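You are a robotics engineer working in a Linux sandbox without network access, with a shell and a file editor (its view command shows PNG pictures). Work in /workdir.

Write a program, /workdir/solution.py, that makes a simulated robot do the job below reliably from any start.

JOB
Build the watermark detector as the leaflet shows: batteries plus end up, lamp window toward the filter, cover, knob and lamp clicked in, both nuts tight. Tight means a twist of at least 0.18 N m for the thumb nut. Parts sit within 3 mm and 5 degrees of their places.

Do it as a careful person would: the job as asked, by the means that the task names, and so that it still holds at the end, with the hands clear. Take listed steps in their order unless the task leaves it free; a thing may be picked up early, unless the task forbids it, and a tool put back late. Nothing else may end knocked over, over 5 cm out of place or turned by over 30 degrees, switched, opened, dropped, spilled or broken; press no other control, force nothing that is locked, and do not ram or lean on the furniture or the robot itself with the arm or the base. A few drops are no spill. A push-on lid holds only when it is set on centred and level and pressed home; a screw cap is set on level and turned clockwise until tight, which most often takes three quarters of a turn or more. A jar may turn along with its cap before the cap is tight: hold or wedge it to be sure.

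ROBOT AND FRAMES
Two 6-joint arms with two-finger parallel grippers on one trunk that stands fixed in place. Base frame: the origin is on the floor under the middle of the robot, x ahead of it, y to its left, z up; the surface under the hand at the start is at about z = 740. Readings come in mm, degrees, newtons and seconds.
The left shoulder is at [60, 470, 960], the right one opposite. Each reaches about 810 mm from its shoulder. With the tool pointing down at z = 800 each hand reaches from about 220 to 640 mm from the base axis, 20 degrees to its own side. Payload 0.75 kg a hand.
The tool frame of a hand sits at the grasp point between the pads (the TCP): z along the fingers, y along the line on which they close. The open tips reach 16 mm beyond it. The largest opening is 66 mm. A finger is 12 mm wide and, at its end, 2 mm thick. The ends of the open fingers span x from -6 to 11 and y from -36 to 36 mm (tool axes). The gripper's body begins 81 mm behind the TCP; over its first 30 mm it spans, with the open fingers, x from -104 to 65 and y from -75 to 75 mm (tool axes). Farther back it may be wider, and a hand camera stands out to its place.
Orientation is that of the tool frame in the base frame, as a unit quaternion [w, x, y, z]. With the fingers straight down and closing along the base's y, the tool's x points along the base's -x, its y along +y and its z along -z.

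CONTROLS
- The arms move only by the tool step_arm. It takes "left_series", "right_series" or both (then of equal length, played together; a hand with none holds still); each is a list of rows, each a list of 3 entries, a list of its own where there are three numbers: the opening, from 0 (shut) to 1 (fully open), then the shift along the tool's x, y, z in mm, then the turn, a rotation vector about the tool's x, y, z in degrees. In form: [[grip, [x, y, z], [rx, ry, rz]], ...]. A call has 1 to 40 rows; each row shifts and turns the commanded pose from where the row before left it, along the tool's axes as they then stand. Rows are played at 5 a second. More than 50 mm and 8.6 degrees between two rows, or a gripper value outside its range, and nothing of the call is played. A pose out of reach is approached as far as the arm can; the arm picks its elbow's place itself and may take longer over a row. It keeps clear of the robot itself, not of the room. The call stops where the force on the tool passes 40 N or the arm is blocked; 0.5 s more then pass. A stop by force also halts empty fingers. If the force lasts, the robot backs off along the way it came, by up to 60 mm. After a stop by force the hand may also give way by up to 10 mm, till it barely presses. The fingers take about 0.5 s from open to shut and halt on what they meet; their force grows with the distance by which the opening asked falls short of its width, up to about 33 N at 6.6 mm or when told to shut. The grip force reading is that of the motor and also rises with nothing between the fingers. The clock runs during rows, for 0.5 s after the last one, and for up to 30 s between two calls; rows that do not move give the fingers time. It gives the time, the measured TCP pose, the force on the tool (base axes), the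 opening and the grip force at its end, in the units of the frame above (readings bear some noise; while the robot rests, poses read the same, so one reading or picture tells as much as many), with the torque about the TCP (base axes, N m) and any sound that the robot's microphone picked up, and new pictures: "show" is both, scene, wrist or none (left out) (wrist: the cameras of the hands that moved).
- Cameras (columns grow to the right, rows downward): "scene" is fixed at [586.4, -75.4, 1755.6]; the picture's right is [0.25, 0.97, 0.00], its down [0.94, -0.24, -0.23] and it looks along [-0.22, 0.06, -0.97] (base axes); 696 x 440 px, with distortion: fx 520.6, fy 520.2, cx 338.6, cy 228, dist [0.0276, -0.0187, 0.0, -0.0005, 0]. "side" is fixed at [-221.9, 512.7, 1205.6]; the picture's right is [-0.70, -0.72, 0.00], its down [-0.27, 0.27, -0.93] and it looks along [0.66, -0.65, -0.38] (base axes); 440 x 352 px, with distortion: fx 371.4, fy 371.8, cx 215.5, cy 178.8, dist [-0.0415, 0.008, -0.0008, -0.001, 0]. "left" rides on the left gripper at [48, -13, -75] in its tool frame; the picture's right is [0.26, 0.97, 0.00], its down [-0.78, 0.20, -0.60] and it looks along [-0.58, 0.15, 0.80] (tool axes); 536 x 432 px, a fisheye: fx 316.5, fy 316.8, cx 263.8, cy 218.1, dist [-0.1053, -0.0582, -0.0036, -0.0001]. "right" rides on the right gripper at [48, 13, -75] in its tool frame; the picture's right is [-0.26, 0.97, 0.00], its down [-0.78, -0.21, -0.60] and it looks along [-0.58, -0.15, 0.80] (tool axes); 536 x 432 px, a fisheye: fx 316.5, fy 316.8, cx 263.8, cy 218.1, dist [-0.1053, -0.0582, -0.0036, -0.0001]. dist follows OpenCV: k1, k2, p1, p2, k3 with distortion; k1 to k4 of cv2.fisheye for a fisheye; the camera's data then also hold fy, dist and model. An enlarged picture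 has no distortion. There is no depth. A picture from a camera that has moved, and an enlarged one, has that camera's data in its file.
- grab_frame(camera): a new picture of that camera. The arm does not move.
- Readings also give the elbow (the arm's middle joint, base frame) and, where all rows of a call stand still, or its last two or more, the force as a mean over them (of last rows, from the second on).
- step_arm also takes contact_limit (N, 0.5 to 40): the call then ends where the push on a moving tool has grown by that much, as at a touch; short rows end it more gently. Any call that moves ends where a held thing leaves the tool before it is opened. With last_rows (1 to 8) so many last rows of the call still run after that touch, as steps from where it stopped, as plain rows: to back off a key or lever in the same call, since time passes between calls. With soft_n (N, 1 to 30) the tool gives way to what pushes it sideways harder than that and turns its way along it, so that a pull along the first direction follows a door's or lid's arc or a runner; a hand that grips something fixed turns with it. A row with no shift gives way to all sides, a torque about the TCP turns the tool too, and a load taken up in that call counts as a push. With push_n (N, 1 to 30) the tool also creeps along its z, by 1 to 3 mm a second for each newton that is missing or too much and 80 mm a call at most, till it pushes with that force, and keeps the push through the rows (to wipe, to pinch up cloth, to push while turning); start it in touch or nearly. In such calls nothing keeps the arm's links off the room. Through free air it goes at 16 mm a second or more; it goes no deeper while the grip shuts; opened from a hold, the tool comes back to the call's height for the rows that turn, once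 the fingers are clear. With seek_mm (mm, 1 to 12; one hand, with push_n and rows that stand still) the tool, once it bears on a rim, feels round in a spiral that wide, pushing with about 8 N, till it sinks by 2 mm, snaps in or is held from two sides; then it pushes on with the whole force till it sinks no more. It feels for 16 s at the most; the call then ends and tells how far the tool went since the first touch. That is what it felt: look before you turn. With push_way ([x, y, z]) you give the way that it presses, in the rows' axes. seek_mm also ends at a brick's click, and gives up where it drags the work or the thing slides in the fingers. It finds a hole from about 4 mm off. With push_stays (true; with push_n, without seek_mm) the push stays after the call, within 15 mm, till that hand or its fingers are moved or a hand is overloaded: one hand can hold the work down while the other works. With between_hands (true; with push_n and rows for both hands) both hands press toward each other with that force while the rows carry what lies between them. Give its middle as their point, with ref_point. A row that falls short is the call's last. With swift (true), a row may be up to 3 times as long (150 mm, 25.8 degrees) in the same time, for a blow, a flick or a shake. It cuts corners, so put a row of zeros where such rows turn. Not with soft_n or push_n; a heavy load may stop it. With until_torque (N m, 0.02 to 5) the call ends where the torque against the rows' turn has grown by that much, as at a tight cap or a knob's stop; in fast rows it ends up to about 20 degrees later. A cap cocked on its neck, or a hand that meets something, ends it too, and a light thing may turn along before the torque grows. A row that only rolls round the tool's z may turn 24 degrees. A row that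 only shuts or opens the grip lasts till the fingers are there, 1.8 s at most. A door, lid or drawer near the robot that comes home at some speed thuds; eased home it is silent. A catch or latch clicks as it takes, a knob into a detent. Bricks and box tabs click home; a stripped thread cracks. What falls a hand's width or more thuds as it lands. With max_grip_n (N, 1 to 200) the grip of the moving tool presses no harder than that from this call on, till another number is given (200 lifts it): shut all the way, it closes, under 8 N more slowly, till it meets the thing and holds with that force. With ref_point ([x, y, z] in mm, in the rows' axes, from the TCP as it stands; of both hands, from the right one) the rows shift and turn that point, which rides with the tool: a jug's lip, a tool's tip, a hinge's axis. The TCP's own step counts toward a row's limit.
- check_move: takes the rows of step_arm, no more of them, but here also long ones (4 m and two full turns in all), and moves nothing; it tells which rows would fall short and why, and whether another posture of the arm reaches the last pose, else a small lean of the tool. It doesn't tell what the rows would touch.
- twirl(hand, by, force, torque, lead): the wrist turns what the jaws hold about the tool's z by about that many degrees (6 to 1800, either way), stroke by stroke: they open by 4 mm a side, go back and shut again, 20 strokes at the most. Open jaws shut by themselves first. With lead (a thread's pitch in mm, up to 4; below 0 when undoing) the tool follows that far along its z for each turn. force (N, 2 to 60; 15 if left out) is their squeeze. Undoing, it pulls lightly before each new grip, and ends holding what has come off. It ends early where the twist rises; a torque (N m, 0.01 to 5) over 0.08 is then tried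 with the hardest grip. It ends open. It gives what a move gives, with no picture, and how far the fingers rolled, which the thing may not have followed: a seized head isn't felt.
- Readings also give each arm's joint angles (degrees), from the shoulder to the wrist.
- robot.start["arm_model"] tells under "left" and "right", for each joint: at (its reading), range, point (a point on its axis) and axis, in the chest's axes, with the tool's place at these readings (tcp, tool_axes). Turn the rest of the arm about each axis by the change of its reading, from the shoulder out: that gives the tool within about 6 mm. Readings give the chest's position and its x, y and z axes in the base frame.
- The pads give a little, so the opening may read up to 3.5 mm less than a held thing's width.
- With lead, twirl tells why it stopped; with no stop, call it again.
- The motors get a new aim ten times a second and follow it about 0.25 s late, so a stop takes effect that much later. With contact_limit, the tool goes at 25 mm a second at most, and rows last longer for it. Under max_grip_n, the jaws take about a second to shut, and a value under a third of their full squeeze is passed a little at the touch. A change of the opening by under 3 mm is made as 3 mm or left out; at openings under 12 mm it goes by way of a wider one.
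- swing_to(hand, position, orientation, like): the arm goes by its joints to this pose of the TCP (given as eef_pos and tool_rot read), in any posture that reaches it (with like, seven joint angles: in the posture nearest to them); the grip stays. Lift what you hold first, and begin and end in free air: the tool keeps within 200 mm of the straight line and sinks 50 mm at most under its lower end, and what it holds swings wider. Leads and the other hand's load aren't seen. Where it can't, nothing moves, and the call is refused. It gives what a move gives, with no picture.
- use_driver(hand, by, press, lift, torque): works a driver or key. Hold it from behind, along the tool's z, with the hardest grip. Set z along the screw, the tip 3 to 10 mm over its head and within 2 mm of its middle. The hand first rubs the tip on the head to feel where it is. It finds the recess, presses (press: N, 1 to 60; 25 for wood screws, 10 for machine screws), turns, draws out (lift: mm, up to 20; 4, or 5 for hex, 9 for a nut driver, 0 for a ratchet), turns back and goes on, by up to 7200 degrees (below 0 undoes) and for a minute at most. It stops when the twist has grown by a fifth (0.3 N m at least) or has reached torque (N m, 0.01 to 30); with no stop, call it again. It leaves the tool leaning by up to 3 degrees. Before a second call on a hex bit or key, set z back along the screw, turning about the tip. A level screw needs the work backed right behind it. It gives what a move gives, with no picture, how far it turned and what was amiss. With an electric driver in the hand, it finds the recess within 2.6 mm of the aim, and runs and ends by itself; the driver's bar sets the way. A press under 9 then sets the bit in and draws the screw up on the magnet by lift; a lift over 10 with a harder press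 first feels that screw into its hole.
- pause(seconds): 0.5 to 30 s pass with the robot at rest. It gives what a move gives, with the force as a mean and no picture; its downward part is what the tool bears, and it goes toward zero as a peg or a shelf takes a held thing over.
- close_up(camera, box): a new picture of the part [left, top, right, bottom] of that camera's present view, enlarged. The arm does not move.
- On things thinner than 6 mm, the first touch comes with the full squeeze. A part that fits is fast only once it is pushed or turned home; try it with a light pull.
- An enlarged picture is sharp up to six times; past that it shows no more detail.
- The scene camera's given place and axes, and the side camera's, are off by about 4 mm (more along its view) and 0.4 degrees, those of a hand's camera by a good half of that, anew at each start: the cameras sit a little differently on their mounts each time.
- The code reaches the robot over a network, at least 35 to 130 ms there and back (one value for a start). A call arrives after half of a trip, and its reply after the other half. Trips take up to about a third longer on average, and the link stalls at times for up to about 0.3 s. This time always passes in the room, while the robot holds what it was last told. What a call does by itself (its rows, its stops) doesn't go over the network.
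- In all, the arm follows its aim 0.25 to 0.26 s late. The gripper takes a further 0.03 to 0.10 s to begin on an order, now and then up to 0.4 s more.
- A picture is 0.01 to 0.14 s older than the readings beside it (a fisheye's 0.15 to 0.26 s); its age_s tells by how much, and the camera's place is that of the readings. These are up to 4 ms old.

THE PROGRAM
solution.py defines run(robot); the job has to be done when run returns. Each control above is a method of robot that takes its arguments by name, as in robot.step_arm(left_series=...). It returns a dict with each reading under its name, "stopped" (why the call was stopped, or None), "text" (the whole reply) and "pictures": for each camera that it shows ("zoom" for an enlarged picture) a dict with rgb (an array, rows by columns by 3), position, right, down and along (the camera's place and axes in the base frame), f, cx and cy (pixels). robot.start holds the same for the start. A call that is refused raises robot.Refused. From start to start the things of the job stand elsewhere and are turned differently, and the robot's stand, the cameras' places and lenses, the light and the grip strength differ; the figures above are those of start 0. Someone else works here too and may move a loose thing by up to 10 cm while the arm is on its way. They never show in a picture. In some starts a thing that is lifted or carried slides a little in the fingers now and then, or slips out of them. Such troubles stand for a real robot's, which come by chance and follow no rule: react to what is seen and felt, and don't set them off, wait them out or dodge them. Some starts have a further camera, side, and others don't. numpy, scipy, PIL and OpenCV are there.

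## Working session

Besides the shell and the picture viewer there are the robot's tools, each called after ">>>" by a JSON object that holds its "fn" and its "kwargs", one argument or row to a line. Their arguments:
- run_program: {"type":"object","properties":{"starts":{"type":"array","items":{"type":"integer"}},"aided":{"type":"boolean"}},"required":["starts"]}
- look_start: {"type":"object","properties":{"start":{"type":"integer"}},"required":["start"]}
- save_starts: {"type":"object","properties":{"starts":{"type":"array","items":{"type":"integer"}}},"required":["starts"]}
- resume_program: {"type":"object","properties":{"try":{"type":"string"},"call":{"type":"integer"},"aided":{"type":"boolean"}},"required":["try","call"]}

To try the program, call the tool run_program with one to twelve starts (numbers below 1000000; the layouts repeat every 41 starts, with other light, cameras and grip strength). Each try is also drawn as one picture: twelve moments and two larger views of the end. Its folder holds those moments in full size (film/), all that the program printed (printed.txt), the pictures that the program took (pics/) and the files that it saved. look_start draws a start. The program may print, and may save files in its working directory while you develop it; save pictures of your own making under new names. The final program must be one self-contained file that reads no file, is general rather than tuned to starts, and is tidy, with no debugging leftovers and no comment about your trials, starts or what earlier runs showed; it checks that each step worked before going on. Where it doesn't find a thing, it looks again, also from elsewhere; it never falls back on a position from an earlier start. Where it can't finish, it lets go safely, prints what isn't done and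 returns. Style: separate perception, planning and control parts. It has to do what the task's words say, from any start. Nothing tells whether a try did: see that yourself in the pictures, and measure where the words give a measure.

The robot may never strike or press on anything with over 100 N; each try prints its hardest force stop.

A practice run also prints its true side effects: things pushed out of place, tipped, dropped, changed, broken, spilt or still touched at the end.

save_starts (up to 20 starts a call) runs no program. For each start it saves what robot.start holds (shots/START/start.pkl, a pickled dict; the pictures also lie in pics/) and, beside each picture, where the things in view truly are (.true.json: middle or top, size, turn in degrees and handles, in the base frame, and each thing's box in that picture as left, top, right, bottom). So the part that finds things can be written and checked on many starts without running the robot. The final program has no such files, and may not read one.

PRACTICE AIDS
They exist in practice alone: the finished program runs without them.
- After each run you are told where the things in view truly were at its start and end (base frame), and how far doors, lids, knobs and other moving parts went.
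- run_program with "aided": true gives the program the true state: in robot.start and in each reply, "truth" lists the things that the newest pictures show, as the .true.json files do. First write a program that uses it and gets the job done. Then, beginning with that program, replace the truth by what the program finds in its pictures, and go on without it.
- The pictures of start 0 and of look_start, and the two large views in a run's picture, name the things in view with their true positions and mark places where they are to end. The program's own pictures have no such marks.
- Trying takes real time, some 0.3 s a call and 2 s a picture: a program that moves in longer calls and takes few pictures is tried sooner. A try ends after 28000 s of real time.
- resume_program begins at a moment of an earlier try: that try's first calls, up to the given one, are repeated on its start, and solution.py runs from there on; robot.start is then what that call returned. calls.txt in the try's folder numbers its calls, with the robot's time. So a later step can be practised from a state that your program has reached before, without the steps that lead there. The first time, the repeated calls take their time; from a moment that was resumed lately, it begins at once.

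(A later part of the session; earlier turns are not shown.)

>>> {"fn": "run_program", "kwargs": {
  "starts": [0],
  "aided": true
}}

```text
start 0: the program ran to its end; ended at 239 s after 194 calls; force stops 0; side effects: none; picture: runs/012_start0/film.png
truly, at the start (base frame, mm): detector case middle [446.0, -25.0, 792.0], turned -88.0 degrees; anvil plate middle [342.0, -177.0, 746.0], turned -68.0 degrees; stamp carrier middle [292.0, -88.0, 745.0], turned 142.0 degrees; acrylic block middle [326.0, -274.0, 754.0], turned 118.0 degrees; pressure bridge middle [440.0, -302.0, 744.0], turned 84.0 degrees; battery middle [272.0, -14.0, 765.0], turned 118.0 degrees; battery middle [534.0, 129.0, 765.0], turned 0.0 degrees; orange filter middle [580.0, 212.0, 775.0], turned -106.0 degrees; thumb nut middle [327.0, -1.0, 747.0], turned 52.0 degrees; thumb nut middle [396.0, 105.0, 747.0], turned -170.0 degrees; battery cover middle [490.0, 244.0, 760.0], turned 95.0 degrees; plug-in lamp middle [583.0, -102.0, 766.0], turned -98.0 degrees; dimmer knob middle [343.0, 161.0, 748.0], turned 134.0 degrees; filter stand middle [580.0, 212.0, 748.0], turned -106.0 degrees; title plate middle [400.0, 415.0, 754.0], turned -90.0 degrees; cover rack middle [445.0, 415.0, 745.0], turned -90.0 degrees
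truly, at the end (base frame, mm): detector case middle [368.0, -30.0, 792.0], turned -88.0 degrees; anvil plate middle [342.0, -177.0, 746.0], turned -68.0 degrees; stamp carrier middle [539.0, -330.0, 745.0], turned 14.0 degrees; acrylic block middle [326.0, -274.0, 754.0], turned 118.0 degrees; pressure bridge middle [440.0, -302.0, 744.0], turned 84.0 degrees; battery middle [373.0, 35.0, 783.0], turned -168.0 degrees; battery middle [403.0, 36.0, 783.0], turned -22.0 degrees; orange filter middle [580.0, 212.0, 775.0], turned -106.0 degrees; thumb nut middle [443.0, -183.0, 747.0], turned 22.0 degrees; thumb nut middle [396.0, 105.0, 747.0], turned -170.0 degrees; battery cover middle [490.0, 244.0, 760.0], turned 95.0 degrees; plug-in lamp middle [583.0, -102.0, 766.0], turned -98.0 degrees; dimmer knob middle [329.0, 35.0, 780.0], turned 121.0 degrees; filter stand middle [580.0, 212.0, 748.0], turned -106.0 degrees; title plate middle [400.0, 415.0, 754.0], turned -90.0 degrees; cover rack middle [445.0, 415.0, 745.0], turned -90.0 degrees
```

```bash
cd /workdir; cat runs/012_start0/out.txt | cut -c1-230
```

```text
   0     0s  BEGIN
  13     4s   CALIBRATE left
  15    13s    look l fing[0.97] case[0.92] d[ 8.8 -3.9  2.6]
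  17    17s    look l fing[0.97] case[0.96] d[-0.  -0.6 -2.1]
  19    22s    look l fing[0.97] case[0.91] d[ 1.8  0.4 -0.1]
  19    22s   CALIBRATE right
  22    29s    look r fing[0.92] case[0.94] d[19.  -9.3  6.3]
  24    32s    look r fing[0.97] case[0.93] d[ 1.  -0.6 -0. ]
  26    37s    look r fing[0.96] case[0.9] d[ 0.8  1.3 -0.5]
  26    37s  MAKE_ROOM
  26    37s   PICK right nut w27 lean0
  26    37s    GRIP right nut w27 lean0
  28    42s     look r fing[0.98] case[0.95] d[ 0.9 -1.4 -0.7] nut[0.95] d[ 0.5 -1.1 -0.3 -0.4 -0.4 -2.6]
  31    45s     look r fing[0.99] case[1.0] d[-0.7  0.2 -0.2] nut[0.94] d[ 0.1  0.4  0.   0.1 -0.2  0.4]
  33    47s     trim [ 5.17 -4.57  0.49] -> [-0.67 -0.16 -0.49] n 2 h 2.9
  34    48s     dip 2.9 moved [-1.21 -1.98 -2.86] F [-0.3  0.2 -0.3] -> [-1.6 -3.2  1.2]
  38    51s     trim [ 0.03  0.92 -0.5 ] -> [-0.41 -0.17 -0.46] n 4 h -1.5
  39    52s     fingers 0 -> 25.4 F [-1.7 -2.8  0.5]
  41    54s    look r fing case[0.94] d[0.3 0.2 0. ] nut[0.92] d[ 1.  -0.9  0.6  0.3 -1.4  0. ]
  41    54s   SET_DOWN right nut [ 452. -184.  740.]
  43    58s    look r fing case[1.0] d[-1.5  1.  -2.3] nut[0.92] d[-0.  -0.1  0.1  0.1 -0.3  0. ]
  43    58s    LOWER right nut [ 452. -184.  740.]
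  46    63s    RELEASE right nut None 14.0
  47    64s     fingers 41 -> 41.3 F [ 0.2  1.2 13. ]
  49    66s    look r fing[0.88] case[1.0] d[ 0.3  0.3 -0.6] nut[0.94] d[-0.5  0.1  0.2  0.   0.2  0.2]
  49    66s   PICK right carri w44 lean0
  49    66s    GRIP right carri w44 lean0
  51    71s     look r fing[0.98] case[1.0] d[ 1.6 -0.8  0.4] carri[0.98] d[-1.9 -0.3 -1.6 -0.5  0.1 -0.3]
  54    75s     look r fing[0.99] case[1.0] d[ 0.2 -0.6 -1.1] carri[0.84] d[-0.3 -0.1  0.7 -0.1  0.1 -0.2]
  55    76s     trim [ 1.3  -0.89 -0.23] -> [-0.02 -0.63 -0.44] n 1 h -0.7
  56    77s     fingers 0 -> 43.3 F [1.6 0.8 5. ]
  58    79s    look r fing case[1.0] d[-0.2  0.2  0.9] carri[0.87] d[-0.4 -0.2 -0.2 -0.1 -0.3  0.3]
  58    79s   SET_DOWN right carri [ 548. -328.  740.]
  60    85s    look r fing case[0.0, 0.0] d[-0.6  0.3 -1.1] carri[0.84] d[-0.1  0.   0.2  0.   0.5 -0.1]
  60    85s    LOWER right carri [ 548. -328.  740.]
  63    90s    RELEASE right carri None 14.0
  64    91s     fingers 59 -> 58.9 F [-6.2  0.8 12.1]
  66    93s    look r fing[0.92] case[0.0, 0.0] d[ 0.1  0.2 -1.2] carri[0.91] d[-0.2  0.2  1.2 -0.   0.   0.2]
  66    93s   SLIDE_CASE [-80.   0.]
  66    93s    GRIP right case w17 lean10
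  68    96s     look r fing[0.97] case[0.94] d[1.2 1.4 0.5]
  71   101s     look r fing[0.89] case[0.93] d[ 0.2 -0.7 -0.3]
  74   104s     trim [ 0.91 -1.63  0.38] -> [ 0.28 -0.17  0.08] n 3 h -0.0
  75   105s     dip 0.0 moved [0.13 0.04 0.09] F [-5.1 -6.4  1.1] -> [-2.3 -5.3  0.3]
  75   105s     trim [ 0.16 -0.19  0.07] -> [ 0.16 -0.19  0.07] n 0 h 0.1
  76   106s     fingers 0 -> 16.8 F [-5.5 -6.   5. ]
  79   112s    fingers 31 -> 30.8 F [ 0.1 -0.7 -0.7]
  81   115s    look r fing[0.97] case[0.95] d[-0.3  0.8  0.5]
  81   115s  FIT batte
  81   115s   FETCH batte
  81   115s    PICK left batte w26 lean0
  81   115s     GRIP left batte w26 lean0
  84   124s      look l fing[0.99] case[0.0, 0.0] d[-0.8 -0.4 -0.7] batte[0.88] d[ 0.  -0.9 -0.5  0.1  0.3  0.4]
  87   128s      look l fing[0.96] case[0.0, 0.0] d[-0.   0.1  0.5] batte[0.97] d[ 0.1 -0.  -0.1  0.1 -0.1  0. ]
  90   131s      trim [ 0.95  3.41 -0.43] -> [-0.55  0.25 -0.23] n 3 h -3.4
  91   133s      fingers 0 -> 24.6 F [ 4.6 -2.1  6.8]
  93   135s     look l fing case[0.0, 0.0] d[-0.1  0.1 -0.2] batte[0.96] d[-0.1 -0.   0.8 -0.3 -0.   0. ]
  93   135s   ENTER left batte batte [-66.  36.  10.]
  95   138s    look l fing case[0.97] d[-0.2 -0.  -0.7] batte[0.94] d[ 0.   0.1 -0.2  0.2  0.2  0. ] incase[-62.7  32.3  51.7] lean0.9 yaw75.0 TRUE[-62.9  32.2] z53.0 t1
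  97   140s    look l fing case[1.0] d[0.2 0.7 0.6] batte[0.94] d[-0.2  0.1  0.   0.1  0.2  0.1] incase[-65.8  33.5  34.3] lean0.6 yaw75.0 TRUE[-65.9  33.3] z35.0 t1
 105   146s    trim [ 3.42 -0.89  0.04] -> [1.15 1.26 0.18] n 8 h 2.3
 106   147s    dip 6.3 moved [ 0.05  1.77 -3.09] F [-1.5  0.7 -0.3] -> [-2.4  2.5  0.8]
 107   148s    dip 5.2 moved [-0.02  0.11 -1.3 ] F [-2.4  2.5  0.8] -> [-0.2  0.9  1.4]
 108   148s    look l fing case[0.99] d[-0.1 -0.1 -0.4] batte[0.97] d[-0.2  0.1  0.   0.1  0.2  0.1] incase[-66.8  35.3  27.5] lean0.4 yaw74.9 TRUE[-66.8  35.4] z29.0 t0
 110   150s    look l fing case[1.0] d[ 0.  -0.4 -0.1] batte[0.96] d[ 0.3 -0.2 -0.  -0.2 -0.3  0.1] incase[-66.8  34.4  42.2] lean0.1 yaw74.8 TRUE[-66.8  34.4] z44.0 t0
 112   152s    look l fing case[1.0] d[ 0.1  0.3 -0.1] batte[0.96] d[-0.  -0.   0.  -0.  -0.   0.1] incase[-66.   35.4  36.2] lean0.1 yaw74.8 TRUE[-65.8  35.3] z38.0 t0
 120   158s    trim [ 1.86 -1.58  0.16] -> [-0.1  -0.37  0.07] n 8 h 1.5
 121   159s    dip 5.5 moved [ 0.67 -0.77 -2.38] F [-3.2  3.4 -0.3] -> [-2.9  3.7  0.7]
 122   160s    dip 5.1 moved [ 0.01 -0.21  0.02] F [-2.9  3.7  0.7] -> [-4.9  5.7  2.7]
 123   160s    look l fing case[0.98] d[-0.2 -0.  -0. ] batte[0.97] d[-0.4  0.2  0.1  0.2  0.4  0. ] incase[-65.3  36.9  29.1] lean0.2 yaw74.9 TRUE[-64.7  37.3] z31.0 t1
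 125   162s    look l fing case[0.97] d[-0.1 -0.1  0.1] batte[0.95] d[ 0.4 -0.1 -0.1 -0.1 -0.4 -0. ] incase[-62.5  36.   45.5] lean1.1 yaw74.9 TRUE[-62.8  35.2] z47.0 t1
 127   164s    look l fing case[0.99] d[-0.   0.2 -0.2] batte[0.96] d[ 0. -0. -0. -0. -0. -0.] incase[-64.6  35.9  34.6] lean0.5 yaw74.8 TRUE[-64.8  35.3] z36.0 t1
 129   166s    trim [1.02 0.2  0.16] -> [ 0.29 -0.08  0.26] n 2 h 3.6
 130   167s    dip 7.6 moved [-0.09  0.99 -7.13] F [-3.   4.6  0.5] -> [-3.   3.6 -0.5]
 131   167s    look l fing case[0.99] d[-0.   0.1  0.1] batte[0.95] d[-0.2  0.1  0.   0.1  0.2  0.2] incase[-66.6  36.   26.6] lean0.3 yaw74.9 TRUE[-66.8  36.4] z28.0 t0
 131   167s   LOWER left batte [410.  41. 751.]
 135   171s   look l fing case[0.98] d[0.2 0.3 0.3] batte[0.98] d[ 0.   0.5 -0.   0.9  0.2 -0.1] incase[-65.3  36.5  15.8] lean0.7 yaw74.3 TRUE[-64.8  36.3] z18.0 t0
 135   171s   RELEASE left batte case 7.0
 136   173s    fingers 34 -> 33.5 F [ 1.6 -3.2  1. ]
 138   175s   look l fing[0.98] case[0.99] d[-0.3 -1.3 -0.2] batte[0.91] d[-0.3 -1.   0.5 -0.6 -0.9 -0.1] incase[-65.2  36.8  16.4] lean1.0 yaw74.3 TRUE[-64.8  36.3] z18.0 t0
 138   175s  FIT batte
 138   175s   FETCH batte
 138   175s    PICK left batte w26 lean0
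 138   175s     GRIP left batte w26 lean0
 140   179s      look l fing[0.97] case[0.94] d[-0.4  0.5  1. ] batte[0.92] d[ 1.   0.7 -1.3  0.  -0.1 -0.3]
 143   182s      look l fing[0.97] case[0.97] d[ 0.4  1.  -1. ] batte[0.98] d[ 0.7  0.7  0.8  0.1 -0.1  1.6]
 145   184s      trim [1.38 0.17 1.8 ] -> [-0.15  0.13 -0.08] n 2 h -0.7
 146   185s      dip 0.0 moved [-0.09 -0.02 -0.13] F [-0.6  2.8  1.5] -> [-1.7  3.   0.5]
 146   185s      trim [-0.08  0.18 -0.08] -> [-0.08  0.18 -0.08] n 0 h -0.8
 147   186s      fingers 0 -> 24.6 F [ 1.4 -1.5  6.9]
 149   188s     look l fing case[0.98] d[ 0.1 -0.7  0.1] batte[1.0] d[ 0.   0.2 -0.3 -0.   0.1 -0. ] incase[-19.  -97.1  29.6] lean0.2 yaw-89.1 TRUE[-20.4 -97.3] z32.0 t0
 149   188s   ENTER left batte batte [-66.   6.  10.]
 151   193s    look l fing case[0.94] d[ 0.2 -1.1 -0.4] batte[0.88] d[ 0.2 -0.1 -0.6  0.1  0.7  0. ] incase[-67.    5.9  49.1] lean0.9 yaw-15.4 TRUE[-66.8   6.3] z51.0 t0
 153   195s    look l fing case[0.93] d[ 0.2  0.2 -0.1] batte[0.86] d[-0.9  0.6 -0.1  0.7  1.2 -0.1] incase[-65.7   4.7  31. ] lean1.5 yaw-14.8 TRUE[-65.9   5.3] z33.0 t1
 157   198s    trim [ 1.52  0.1  -0.15] -> [-0.26 -0.1   0.18] n 4 h 0.2
 158   199s    dip 4.2 moved [-1.09 -0.01 -5.05] F [-1.8  3.9  0.4] -> [-0.7 -1.3  0.8]
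 159   199s    look l fing case[0.94] d[-0.1 -0.2 -0.4] batte[0.82] d[-0.1 -0.   0.2 -0.1  0.  -0. ] incase[-66.4   4.9  25.1] lean0.9 yaw-15.2 TRUE[-66.9   5.3] z27.0 t1
 159   199s   LOWER left batte [380.  40. 752.]
 163   204s   look l fing case[0.92] d[-0.2  0.3  0.1] batte[0.85] d[ 0.1  0.6 -0.1  1.5  0.2  0.3] incase[-65.1   6.8  15.3] lean1.3 yaw-15.0 TRUE[-64.8   7.3] z18.0 t1
 163   204s   RELEASE left batte case 7.0
 164   206s    fingers 34 -> 33.5 F [-0.9  0.7  0.4]
 166   208s   look l fing[0.97] case[0.95] d[ 0.4 -0.4 -0.2] batte[0.81] d[ 0.   0.2 -1.8  0.5  0.6  0. ] incase[-65.6   6.9  13.5] lean2.1 yaw-15.0 TRUE[-65.8   7.3] z18.0 t0
 166   208s  FIT knob
 166   208s   FETCH knob
 166   208s    PICK left knob w22 lean0
 166   208s     GRIP left knob w22 lean0
 168   212s      look l fing[0.99] case[1.0] d[-0.9  0.6  1.4] knob[0.98] d[ 1.   0.3 -0.3  0.3 -0.1 -1.8]
 171   216s      look l fing[0.99] case[0.96] d[-0.5  0.4 -0.6] knob[0.96] d[ 0.3  0.1  0.1 -0.1  0.1  1.4]
 174   218s      trim [ 2.44 -0.38  2.02] -> [-0.2   0.21  0.14] n 3 h -0.8
 175   220s      fingers 0 -> 21.1 F [-1.4  2.3  2.3]
 177   222s     look l fing case[1.0] d[-0.1 -0.4  0.3] knob[0.97] d[-0.6  0.7  0.3  0.   1.5 -0. ]
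 177   222s   ENTER left knob knob [-66. -38.  30.]
 179   224s    look l fing case[0.96] d[ 1.4  0.8 -0.1] knob[0.95] d[-0.1 -0.   0.1 -0.3  0.5 -0. ] incase[-66.8 -36.4  64.9] lean0.6 yaw75.6 TRUE[-67.3 -35.7] z66.0 t2
 181   226s    look l fing case[0.97] d[ 0.2 -0.1  0.2] knob[0.97] d[-0.1  0.   0.   0.1  0.2 -0. ] incase[-67.6 -38.2  44.9] lean0.2 yaw75.3 TRUE[-67.4 -38.7] z46.0 t2
 185   230s    trim [ 0.77 -2.45 -0.32] -> [-0.25 -0.08  0.07] n 4 h 1.8
 186   231s    dip 5.8 moved [-1.03  0.64 -5.35] F [-1.   2.4  0.6] -> [-0.7  2.5  1.3]
 187   231s    look l fing case[0.94] d[-0.   0.4 -0.2] knob[0.97] d[-0.   0.  -0.   0.1  0.1 -0. ] incase[-66.2 -38.9  38.2] lean0.4 yaw75.0 TRUE[-66.4 -38.7] z39.0 t2
 187   231s   LOWER left knob [336.  39. 771.]
 188   232s    TEXT step_arm heard: snap
 191   234s   look l fing case[0.96] d[ 0.1  0.2 -0. ] knob[0.97] d[ 0.1 -0.1 -0.3  0.5  0.4  0.1] incase[-66.  -38.3  30. ] lean0.6 yaw75.1 TRUE[-66.4 -37.7] z32.0 t1
 191   234s   RELEASE left knob case 7.0
 192   237s    fingers 30 -> 30.0 F [-0.4  0.2  0.1]
 194   238s   look l fing[0.98] case[0.94] d[-0.3 -0.8 -0.2] knob[1.0] d[-0.  -0.6 -0.2  0.7  0.5  0.1] incase[-66.  -37.8  29.6] lean1.5 yaw75.1 TRUE[-66.3 -36.7] z32.0 t0
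 194   238s  END real 346 cpu 21
```

```bash
cd /workdir && ls && wc -l src/*.py dev/*.py && cat src/a_geometry.py src/b_kinematics.py src/c_models.py
```

```text
dev
pics
runs
shots
solution.py
src
start0
view
    82 src/a_geometry.py
    57 src/b_kinematics.py
   279 src/c_models.py
   373 src/d_tracking.py
   300 src/e_survey.py
   247 src/f_planning.py
   159 src/g_control.py
   180 src/h_job.py
    28 dev/arm1.py
    24 dev/ba1.py
    34 dev/base0.py
     6 dev/build.py
    17 dev/col1.py
     9 dev/draw.py
    14 dev/err1.py
    16 dev/err3.py
    23 dev/fing1.py
    27 dev/fing2.py
    47 dev/fing3.py
   123 dev/fit0.py
    30 dev/kinfit.py
     7 dev/lib.py
    29 dev/measure1.py
    11 dev/montage.py
    11 dev/plot.py
     9 dev/t1.py
    29 dev/t2.py
    28 dev/t3.py
    51 dev/t4.py
    11 dev/t5.py
    15 dev/t6.py
   113 dev/trace.py
     7 dev/truth.py
     4 dev/v1.py
  2400 total
"""Builds the watermark detector with two soft arms, guided by edge models of its parts.

Lengths are in mm and angles in degrees. A pose is a 4 x 4 matrix, and a thing's own frame
has its origin in the middle of its foot, with z up.
"""
import functools
import itertools
from dataclasses import dataclass, field

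import cv2
import numpy as np
from scipy.spatial import ConvexHull
from scipy.spatial.transform import Rotation

# ======================================================================================
# Geometry
# ======================================================================================


def unit(v):
    v = np.asarray(v, float)
    return v / np.maximum(np.linalg.norm(v, axis=-1, keepdims=True), 1e-9)


def wrap(angle, period=360.0):
    return (angle + period / 2) % period - period / 2


def shift(x=0.0, y=0.0, z=0.0):
    pose = np.eye(4)
    pose[:3, 3] = x, y, z
    return pose


def turn(x=0.0, y=0.0, z=0.0):
    """The pose that turns by a rotation vector."""
    pose = np.eye(4)
    pose[:3, :3] = cv2.Rodrigues(np.radians([float(x), float(y), float(z)]))[0]
    return pose


def pose_of(six):
    """A pose from a shift and a rotation vector."""
    pose = turn(*six[3:])
    pose[:3, 3] = six[:3]
    return pose


def six_of(pose):
    """The shift and the rotation vector of a pose."""
    return np.r_[pose[:3, 3], np.degrees(cv2.Rodrigues(pose[:3, :3].copy())[0].ravel())]


def inverse(pose):
    back = np.eye(4)
    back[:3, :3] = pose[:3, :3].T
    back[:3, 3] = -pose[:3, :3].T @ pose[:3, 3]
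    return back


def apply(pose, points):
    return np.asarray(points, float) @ pose[:3, :3].T + pose[:3, 3]


def yaw_of(pose):
    return np.degrees(np.arctan2(pose[1, 0], pose[0, 0]))


def lean_of(pose):
    """The angle between a pose's z axis and the vertical line."""
    return np.degrees(np.arccos(min(1.0, abs(pose[2, 2]))))


def upright(x, y, yaw, z):
    return pose_of([x, y, z, 0.0, 0.0, yaw])


def ring(radius, count):
    angles = np.arange(count) * 2 * np.pi / count
    return radius * np.c_[np.cos(angles), np.sin(angles)]


# ======================================================================================
# The robot's build
# ======================================================================================

SIDES = ("left", "right")
SHOULDER = {"left": np.array([60.0, 470.0, 960.0]), "right": np.array([60.0, -470.0, 960.0])}
UPPER_ARM, ELBOW_OFFSET, FOREARM, HAND = 300.0, 59.55, 300.0, 199.9
JOINT_LOW = np.array([-175.0, -104.0, 14.0, -175.0, 12.0, -175.0])
JOINT_HIGH = np.array([175.0, 70.0, 178.0, 175.0, 126.0, 175.0])
FULL_GAP = 66.0
TIP = 16.0


def joint_frames(side, q):
    """The frames of the six joints and of the tool."""
    waist = shift(*SHOULDER[side]) @ turn(z=q[0])
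    shoulder = waist @ turn(y=q[1])
    elbow = shoulder @ pose_of([ELBOW_OFFSET, 0, UPPER_ARM, 0, q[2], 0])
    forearm = elbow @ pose_of([0, 0, FOREARM, 0, 0, q[3]])
    wrist = forearm @ turn(y=q[4])
    roll = wrist @ turn(z=q[5])
    return waist, shoulder, elbow, forearm, wrist, roll, roll @ shift(z=HAND)


def tool_pose(side, q):
    return joint_frames(side, q)[-1]


def jacobian(side, q):
    """The tool's shift (mm) and turn (degrees) in base axes for a degree of each joint."""
    frames = joint_frames(side, q)
    axes = np.array([frame[:3, k] for frame, k in zip(frames, (2, 1, 1, 2, 1, 2))])
    levers = frames[-1][:3, 3] - np.array([frame[:3, 3] for frame in frames[:6]])
    return np.r_[np.radians(np.cross(axes, levers)).T, axes.T]


def joint_angles(side, pose):
    """The joint angles for a tool pose; the elbow is straight where it is too far."""
    wrist = pose[:3, 3] - HAND * pose[:3, 2] - SHOULDER[side]
    upper = np.hypot(UPPER_ARM, ELBOW_OFFSET)
    bend = np.arccos(np.clip((wrist @ wrist - upper**2 - FOREARM**2) / (2 * upper * FOREARM), -1, 1))
    slope = np.arctan2(np.hypot(*wrist[:2]), wrist[2])
    slope -= np.arctan2(FOREARM * np.sin(bend), upper + FOREARM * np.cos(bend))
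    offset = np.arctan2(ELBOW_OFFSET, UPPER_ARM)
    arm = np.degrees([np.arctan2(wrist[1], wrist[0]), slope - offset, bend + offset])
    rest = (turn(z=arm[0]) @ turn(y=arm[1] + arm[2])).T @ pose
    return np.r_[arm, np.degrees([np.arctan2(rest[1, 2], rest[0, 2]),
                                  np.arccos(np.clip(rest[2, 2], -1, 1)),
                                  np.arctan2(rest[2, 1], -rest[2, 0])])]


def joint_margin(side, pose):
    """How far the tightest joint is from its limit; below zero the pose is out of reach."""
    q = joint_angles(side, pose)
    return (np.minimum(q - JOINT_LOW, JOINT_HIGH - q) * [1, 2.5, 1, 1, 1, 0.5]).min()


# ======================================================================================
# Models of the fingers and of the kit
# ======================================================================================

TABLE = 740.0
DECK = 30.0
BRACKET_TOP = 54.0
STUD_TOP = 104.0


def rectangle(x0, x1, y0, y1):
    return [(x0, y0), (x1, y0), (x1, y1), (x0, y1)]


def centred(width, depth, x=0.0, y=0.0):
    return rectangle(x - width / 2, x + width / 2, y - depth / 2, y + depth / 2)


class Solid:
    """A convex body."""

    def __init__(self, corners):
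        self.corners = np.array(corners, float)
        self.planes = np.unique(ConvexHull(self.corners).equations.round(5), axis=0)

    def holds(self, points, growth):
        return (points @ self.planes[:, :3].T + self.planes[:, 3] < growth).all(axis=-1)

    def hides(self, points, eye, growth):
        """Whether the body, grown a little, cuts the line from each point to the eye."""
        near = points @ self.planes[:, :3].T + self.planes[:, 3] - growth
        far = self.planes[:, :3] @ eye + self.planes[:, 3] - growth
        crossing = near / np.where(abs(near - far) < 1e-9, 1e-9, near - far)
        enters = np.where(near > 0, np.where(far > 0, 2.0, crossing), 0.0).max(axis=1)
        leaves = np.where((near <= 0) & (far > 0), crossing, 1.0).min(axis=1)
        return enters < leaves


class Shape:
    """The edges, the bulk and the colours of a rigid thing."""

    def __init__(self, spacing=3.0):
        self.spacing = spacing
        self.points, self.tangents = [], []
        self.rods, self.solids, self.patches = [], [], []

    def line(self, start, end):
        start, end = np.array(start, float), np.array(end, float)
        count = max(2, round(np.linalg.norm(end - start) / self.spacing))
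        self.points.append(np.linspace(start, end, count + 2)[1:-1])
        self.tangents.append(np.tile(unit(end - start), (count, 1)))
        return self

    def outline(self, corners, z):
        for k, corner in enumerate(corners):
            self.line((*corners[k - 1], z), (*corner, z))
        return self

    def circle(self, radius, z, x=0.0, y=0.0):
        spokes = ring(1.0, max(10, round(2.4 * radius)))
        self.points.append(np.c_[spokes * radius + [x, y], np.full(len(spokes), z)])
        self.tangents.append(np.c_[-spokes[:, 1], spokes[:, 0], np.zeros(len(spokes))])
        return self

    def bulk(self, corners, low, high):
        self.solids.append(Solid([(*corner, z) for corner in corners for z in (low, high)]))
        return self

    def cage(self, corners, low, high):
        for corner in corners:
            self.line((*corner, low), (*corner, high))
        return self.outline(corners, low).outline(corners, high)

    def box(self, width, depth, height):
        return self.cage(centred(width, depth), 0, height).bulk(centred(width, depth), 0, height)

    def rod(self, radius, low, high, x=0.0, y=0.0):
        self.rods.append((np.array([x, y]), radius, np.arange(low + 2, high - 1.5, 2.5)))
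        return self.bulk(ring(radius, 16) + [x, y], low, high)

    def paint(self, colour, normal, xs, ys, zs):
        self.patches.append((colour, np.array(normal, float), np.array(list(itertools.product(xs, ys, zs)), float)))
        return self

    def paint_box(self, colour, size):
        for axis, sign in itertools.product(range(3), (-1, 1)):
            spans = [np.array([-0.38, 0.38]) * length for length in size]
            spans[axis] = np.array([sign * size[axis] / 2])
            self.paint(colour, sign * np.eye(3)[axis], spans[0], spans[1], spans[2] + size[2] / 2)
        return self

    def paint_round(self, colour, radius, zs):
        for x, y in ring(1.0, 12):
            self.paint(colour, (x, y, 0), [radius * x], [radius * y], zs)
        return self

    def edges(self, eye):
        """Points on the edges, and on the outlines of rods as an eye sees them, with tangents."""
        points, tangents = list(self.points), list(self.tangents)
        for middle, radius, heights in self.rods:
            toward = eye[:2] - middle
            spread = np.arccos(radius / max(radius, np.hypot(*toward)))
            for angle in np.arctan2(toward[1], toward[0]) + np.array([-spread, spread]):
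                foot = middle + radius * np.array([np.cos(angle), np.sin(angle)])
                points.append(np.c_[np.tile(foot, (len(heights), 1)), heights])
                tangents.append(np.tile([0.0, 0.0, 1.0], (len(heights), 1)))
        return np.concatenate(points), np.concatenate(tangents)

    def corners(self):
        return np.concatenate([solid.corners for solid in self.solids])


# Cross-sections of a finger: z, lowest and highest x, inner and outer y beyond half the gap.
FINGER_SECTIONS = np.array([[TIP, -0.8, 9.2, 0.0, 1.7], [-40.0, -20.6, 20.2, 5.4, 25.6],
                            [-50.0, -24.0, 33.0, 6.3, 30.0], [-81.0, -30.0, 36.0, 6.3, 42.0]])


def fingers_shape(gap):
    shape = Shape(spacing=2.0)
    for sign in (1, -1):
        sections = [[(x, sign * (gap / 2 + y), z) for x, y in rectangle(*spans)] for z, *spans in FINGER_SECTIONS]
        shape.solids += [Solid(lower + upper) for lower, upper in zip(sections, sections[1:])]
        tip, root = np.array(sections[:2])
        shape.line(tip[0], tip[1]).line(tip[1], tip[0])
        for corner in range(3):
            shape.line(tip[corner], 0.25 * tip[corner] + 0.75 * root[corner])
    return shape


def case_shape():
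    shape = Shape(spacing=4.0).box(184, 120, DECK)
    shape.paint("blue", (0, 0, 1), (-86, -40, 82), (-48, 0, 48), [DECK])
    shape.circle(13.75, DECK, -66, 6).circle(13.75, DECK, -66, 36).rod(3, DECK, 42, -66, -38)
    shape.outline(centred(45.6, 9.7, 22, 20), DECK).outline(centred(41.4, 21.7, 22, 42), DECK)
    for sign in (1, -1):
        half = [(16.4, 23), (16.4, 26.4), (31.6, 26.4), (31.6, -26.4), (16.4, -26.4), (16.4, -23), (28.2, -23), (28.2, 23)]
        corners = np.array(half) * [sign, 1] + [22, -14]
        shape.cage(corners, DECK, BRACKET_TOP)
        for wall in ([0, 1, 2, 7], [2, 3, 6, 7], [3, 4, 5, 6]):
            shape.bulk(corners[wall], DECK - 1, BRACKET_TOP)
        shape.rod(2.9, DECK, STUD_TOP, 22 + 42 * sign, -14)
    return shape


def battery_shape():
    shape = Shape().rod(13, 0, 48).circle(13, 0).circle(13, 48).circle(3.2, 50)
    shape.paint_round("green", 13, (8, 30)).paint_round("yellow", 13, [42])
    return shape.paint("grey", (0, 0, 1), (-6, 6), (-6, 6), [48]).paint("grey", (0, 0, -1), (-6, 6), (-6, 6), [0])


def knob_shape():
    shape = Shape().rod(11, 0, 15.2).circle(10.9, 0.3).circle(10.9, 15.2).circle(3.5, 0)
    shape.paint("dark", (0, 0, 1), (-5, 5), (-5, 5), [16]).paint("dark", (0, 0, -1), (-5, 5), (-5, 5), [0])
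    return shape.paint_round("dark", 11, [8])


def nut_shape():
    shape = Shape().rod(13.3, 3, 14).circle(13.3, 3).circle(13.3, 14).circle(3.1, 14)
    shape.circle(3.1, 0).circle(7, 0).bulk(ring(7, 12), 0, 3)
    shape.paint("brass", (0, 0, 1), (-6, 6), (-6, 6), [14]).paint("brass", (0, 0, -1), (-7, 7), (-7, 7), [3])
    return shape.paint_round("brass", 13.3, [8])


def cover_shape():
    return Shape().box(34, 64, 40).outline(centred(29, 59), 0).paint_box("blue", (34, 64, 40))


def carrier_shape():
    shape = Shape().box(54, 44, 10).paint_box("red", (54, 44, 10))
    return shape.outline(centred(27, 32), 10)


def lamp_shape():
    shape = Shape().box(40, 20, 52).paint_box("pale", (40, 20, 52))
    shape.paint("yellow", (0, -1, 0), (-8, -3, 3, 8), [-10], (39, 42, 45))
    return shape.paint("pale", (0, 1, 0), (-8, -3, 3, 8), [10], (39, 42, 45))


def bridge_shape():
    shape = Shape().outline(centred(106, 44), 9).bulk(centred(106, 44), 0, 9)
    shape.paint("grey", (0, 0, 1), (-44, -24, 24, 44), (-14, 14), [9])
    return shape.circle(16.1, 9).circle(3.9, 9, 42).circle(3.9, 9, -42)


def leaflet_shape():
    shape = Shape(spacing=10.0)
    board = [(-210, 0, 1), (210, 0, 1), (210, 135, 265), (-210, 135, 265)]
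    for k, corner in enumerate(board):
        shape.line(board[k - 1], corner)
    shape.solids.append(Solid(board + [(-210, 193, 0), (210, 193, 0)]))
    return shape


def plain_box(colour, *size):
    return size, Shape().box(*size).paint_box(colour, size)


@dataclass(eq=False)
class Kind:
    """A sort of thing. It looks the same in `turns` turns about its z axis.

    Fingers take it across its middle or at one of its `handles` (x, y, yaw, width), with their
    tips `grip_height` above its foot.
    """
    name: str
    size: tuple
    shape: Shape
    turns: int = 2
    grip_height: float = 2.5
    opaque: bool = True
    handles: tuple = ()

    @property
    def is_round(self):
        return self.turns > 2

    @property
    def radius(self):
        return self.size[0] / 2 if self.is_round else np.hypot(*self.size[:2]) / 2

    @property
    def middle(self):
        return np.array([0.0, 0.0, self.size[2] / 2])

    def rests(self):
        """The ways in which it can lie on the origin, upright first."""
        width, depth, height = self.size
        ways = [(height, turn()), (height, turn(x=180)), (depth, turn(x=90)), (width, turn(y=90)),
                (depth, turn(x=-90)), (width, turn(y=-90))]
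        return [shift(z=tall / 2) @ way @ shift(*-self.middle) for tall, way in ways[:{1: 6, 2: 4}.get(self.turns, 3)]]

    def twins(self, pose):
        return [pose @ turn(z=360 * k / self.turns) for k in range(self.turns)]


CASE = Kind("detector case", (184, 120, DECK), case_shape(), turns=1, grip_height=35,
            handles=((-2, -14, 0, 53), (46, -14, 0, 53), (-14.5, -14, 90, 17), (58.5, -14, 90, 17)))
BATTERY = Kind("battery", (26, 26, 50), battery_shape(), turns=24, grip_height=27)
KNOB = Kind("dimmer knob", (22, 22, 16), knob_shape(), turns=24, grip_height=4)
COVER = Kind("battery cover", (34, 64, 40), cover_shape(), grip_height=16)
ANVIL = Kind("anvil plate", *plain_box("dark", 54, 44, 12), grip_height=3)
CARRIER = Kind("stamp carrier", (54, 44, 10), carrier_shape())
BLOCK = Kind("acrylic block", *plain_box("clear", 54, 44, 28), grip_height=9, opaque=False)
FILTER = Kind("orange filter", *plain_box("orange", 44, 8, 62), grip_height=44)
LAMP = Kind("plug-in lamp", (40, 20, 52), lamp_shape(), turns=1, grip_height=30)
BRIDGE = Kind("pressure bridge", (106, 44, 9), bridge_shape(), handles=((34.5, 0, 90, 37), (-34.5, 0, 90, 37)))
NUT = Kind("thumb nut", (27, 27, 14), nut_shape(), turns=24, grip_height=4.5)
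STAND = Kind("filter stand", (60, 32, 16), Shape().box(60, 32, 16))
LEAFLET = Kind("leaflet", (420, 193, 265), leaflet_shape(), turns=1)
TABLE_TOP = Kind("table", (2000, 2000, TABLE), Shape().bulk(centred(2000, 2000), 0, TABLE))
STAND_FLOOR = 4.0
LEAFLET_SLOPE = 265 / 135


@dataclass(eq=False)
class Socket:
    """A part's place on the case: its foot meets the mouth at `mouth` and is home at `seat`."""
    kind: Kind
    x: float
    y: float
    mouth: float
    seat: float
    clicks: bool = False

    def at(self, height):
        return shift(self.x, self.y, height)


# The steps of the leaflet, in its order.
SOCKETS = [
    Socket(BATTERY, -66, 36, DECK, 10), Socket(BATTERY, -66, 6, DECK, 10),
    Socket(KNOB, -66, -38, 42, DECK, clicks=True), Socket(COVER, -66, 21, 58, DECK, clicks=True),
    Socket(ANVIL, 22, -14, BRACKET_TOP, DECK), Socket(CARRIER, 22, -14, BRACKET_TOP, 42),
    Socket(BLOCK, 22, -14, BRACKET_TOP, 52), Socket(FILTER, 22, 20, DECK, 10),
    Socket(LAMP, 22, 42, DECK, 10, clicks=True), Socket(BRIDGE, 22, -14, STUD_TOP, 80),
    Socket(NUT, -20, -14, STUD_TOP, 89), Socket(NUT, 64, -14, STUD_TOP, 89),
]
```

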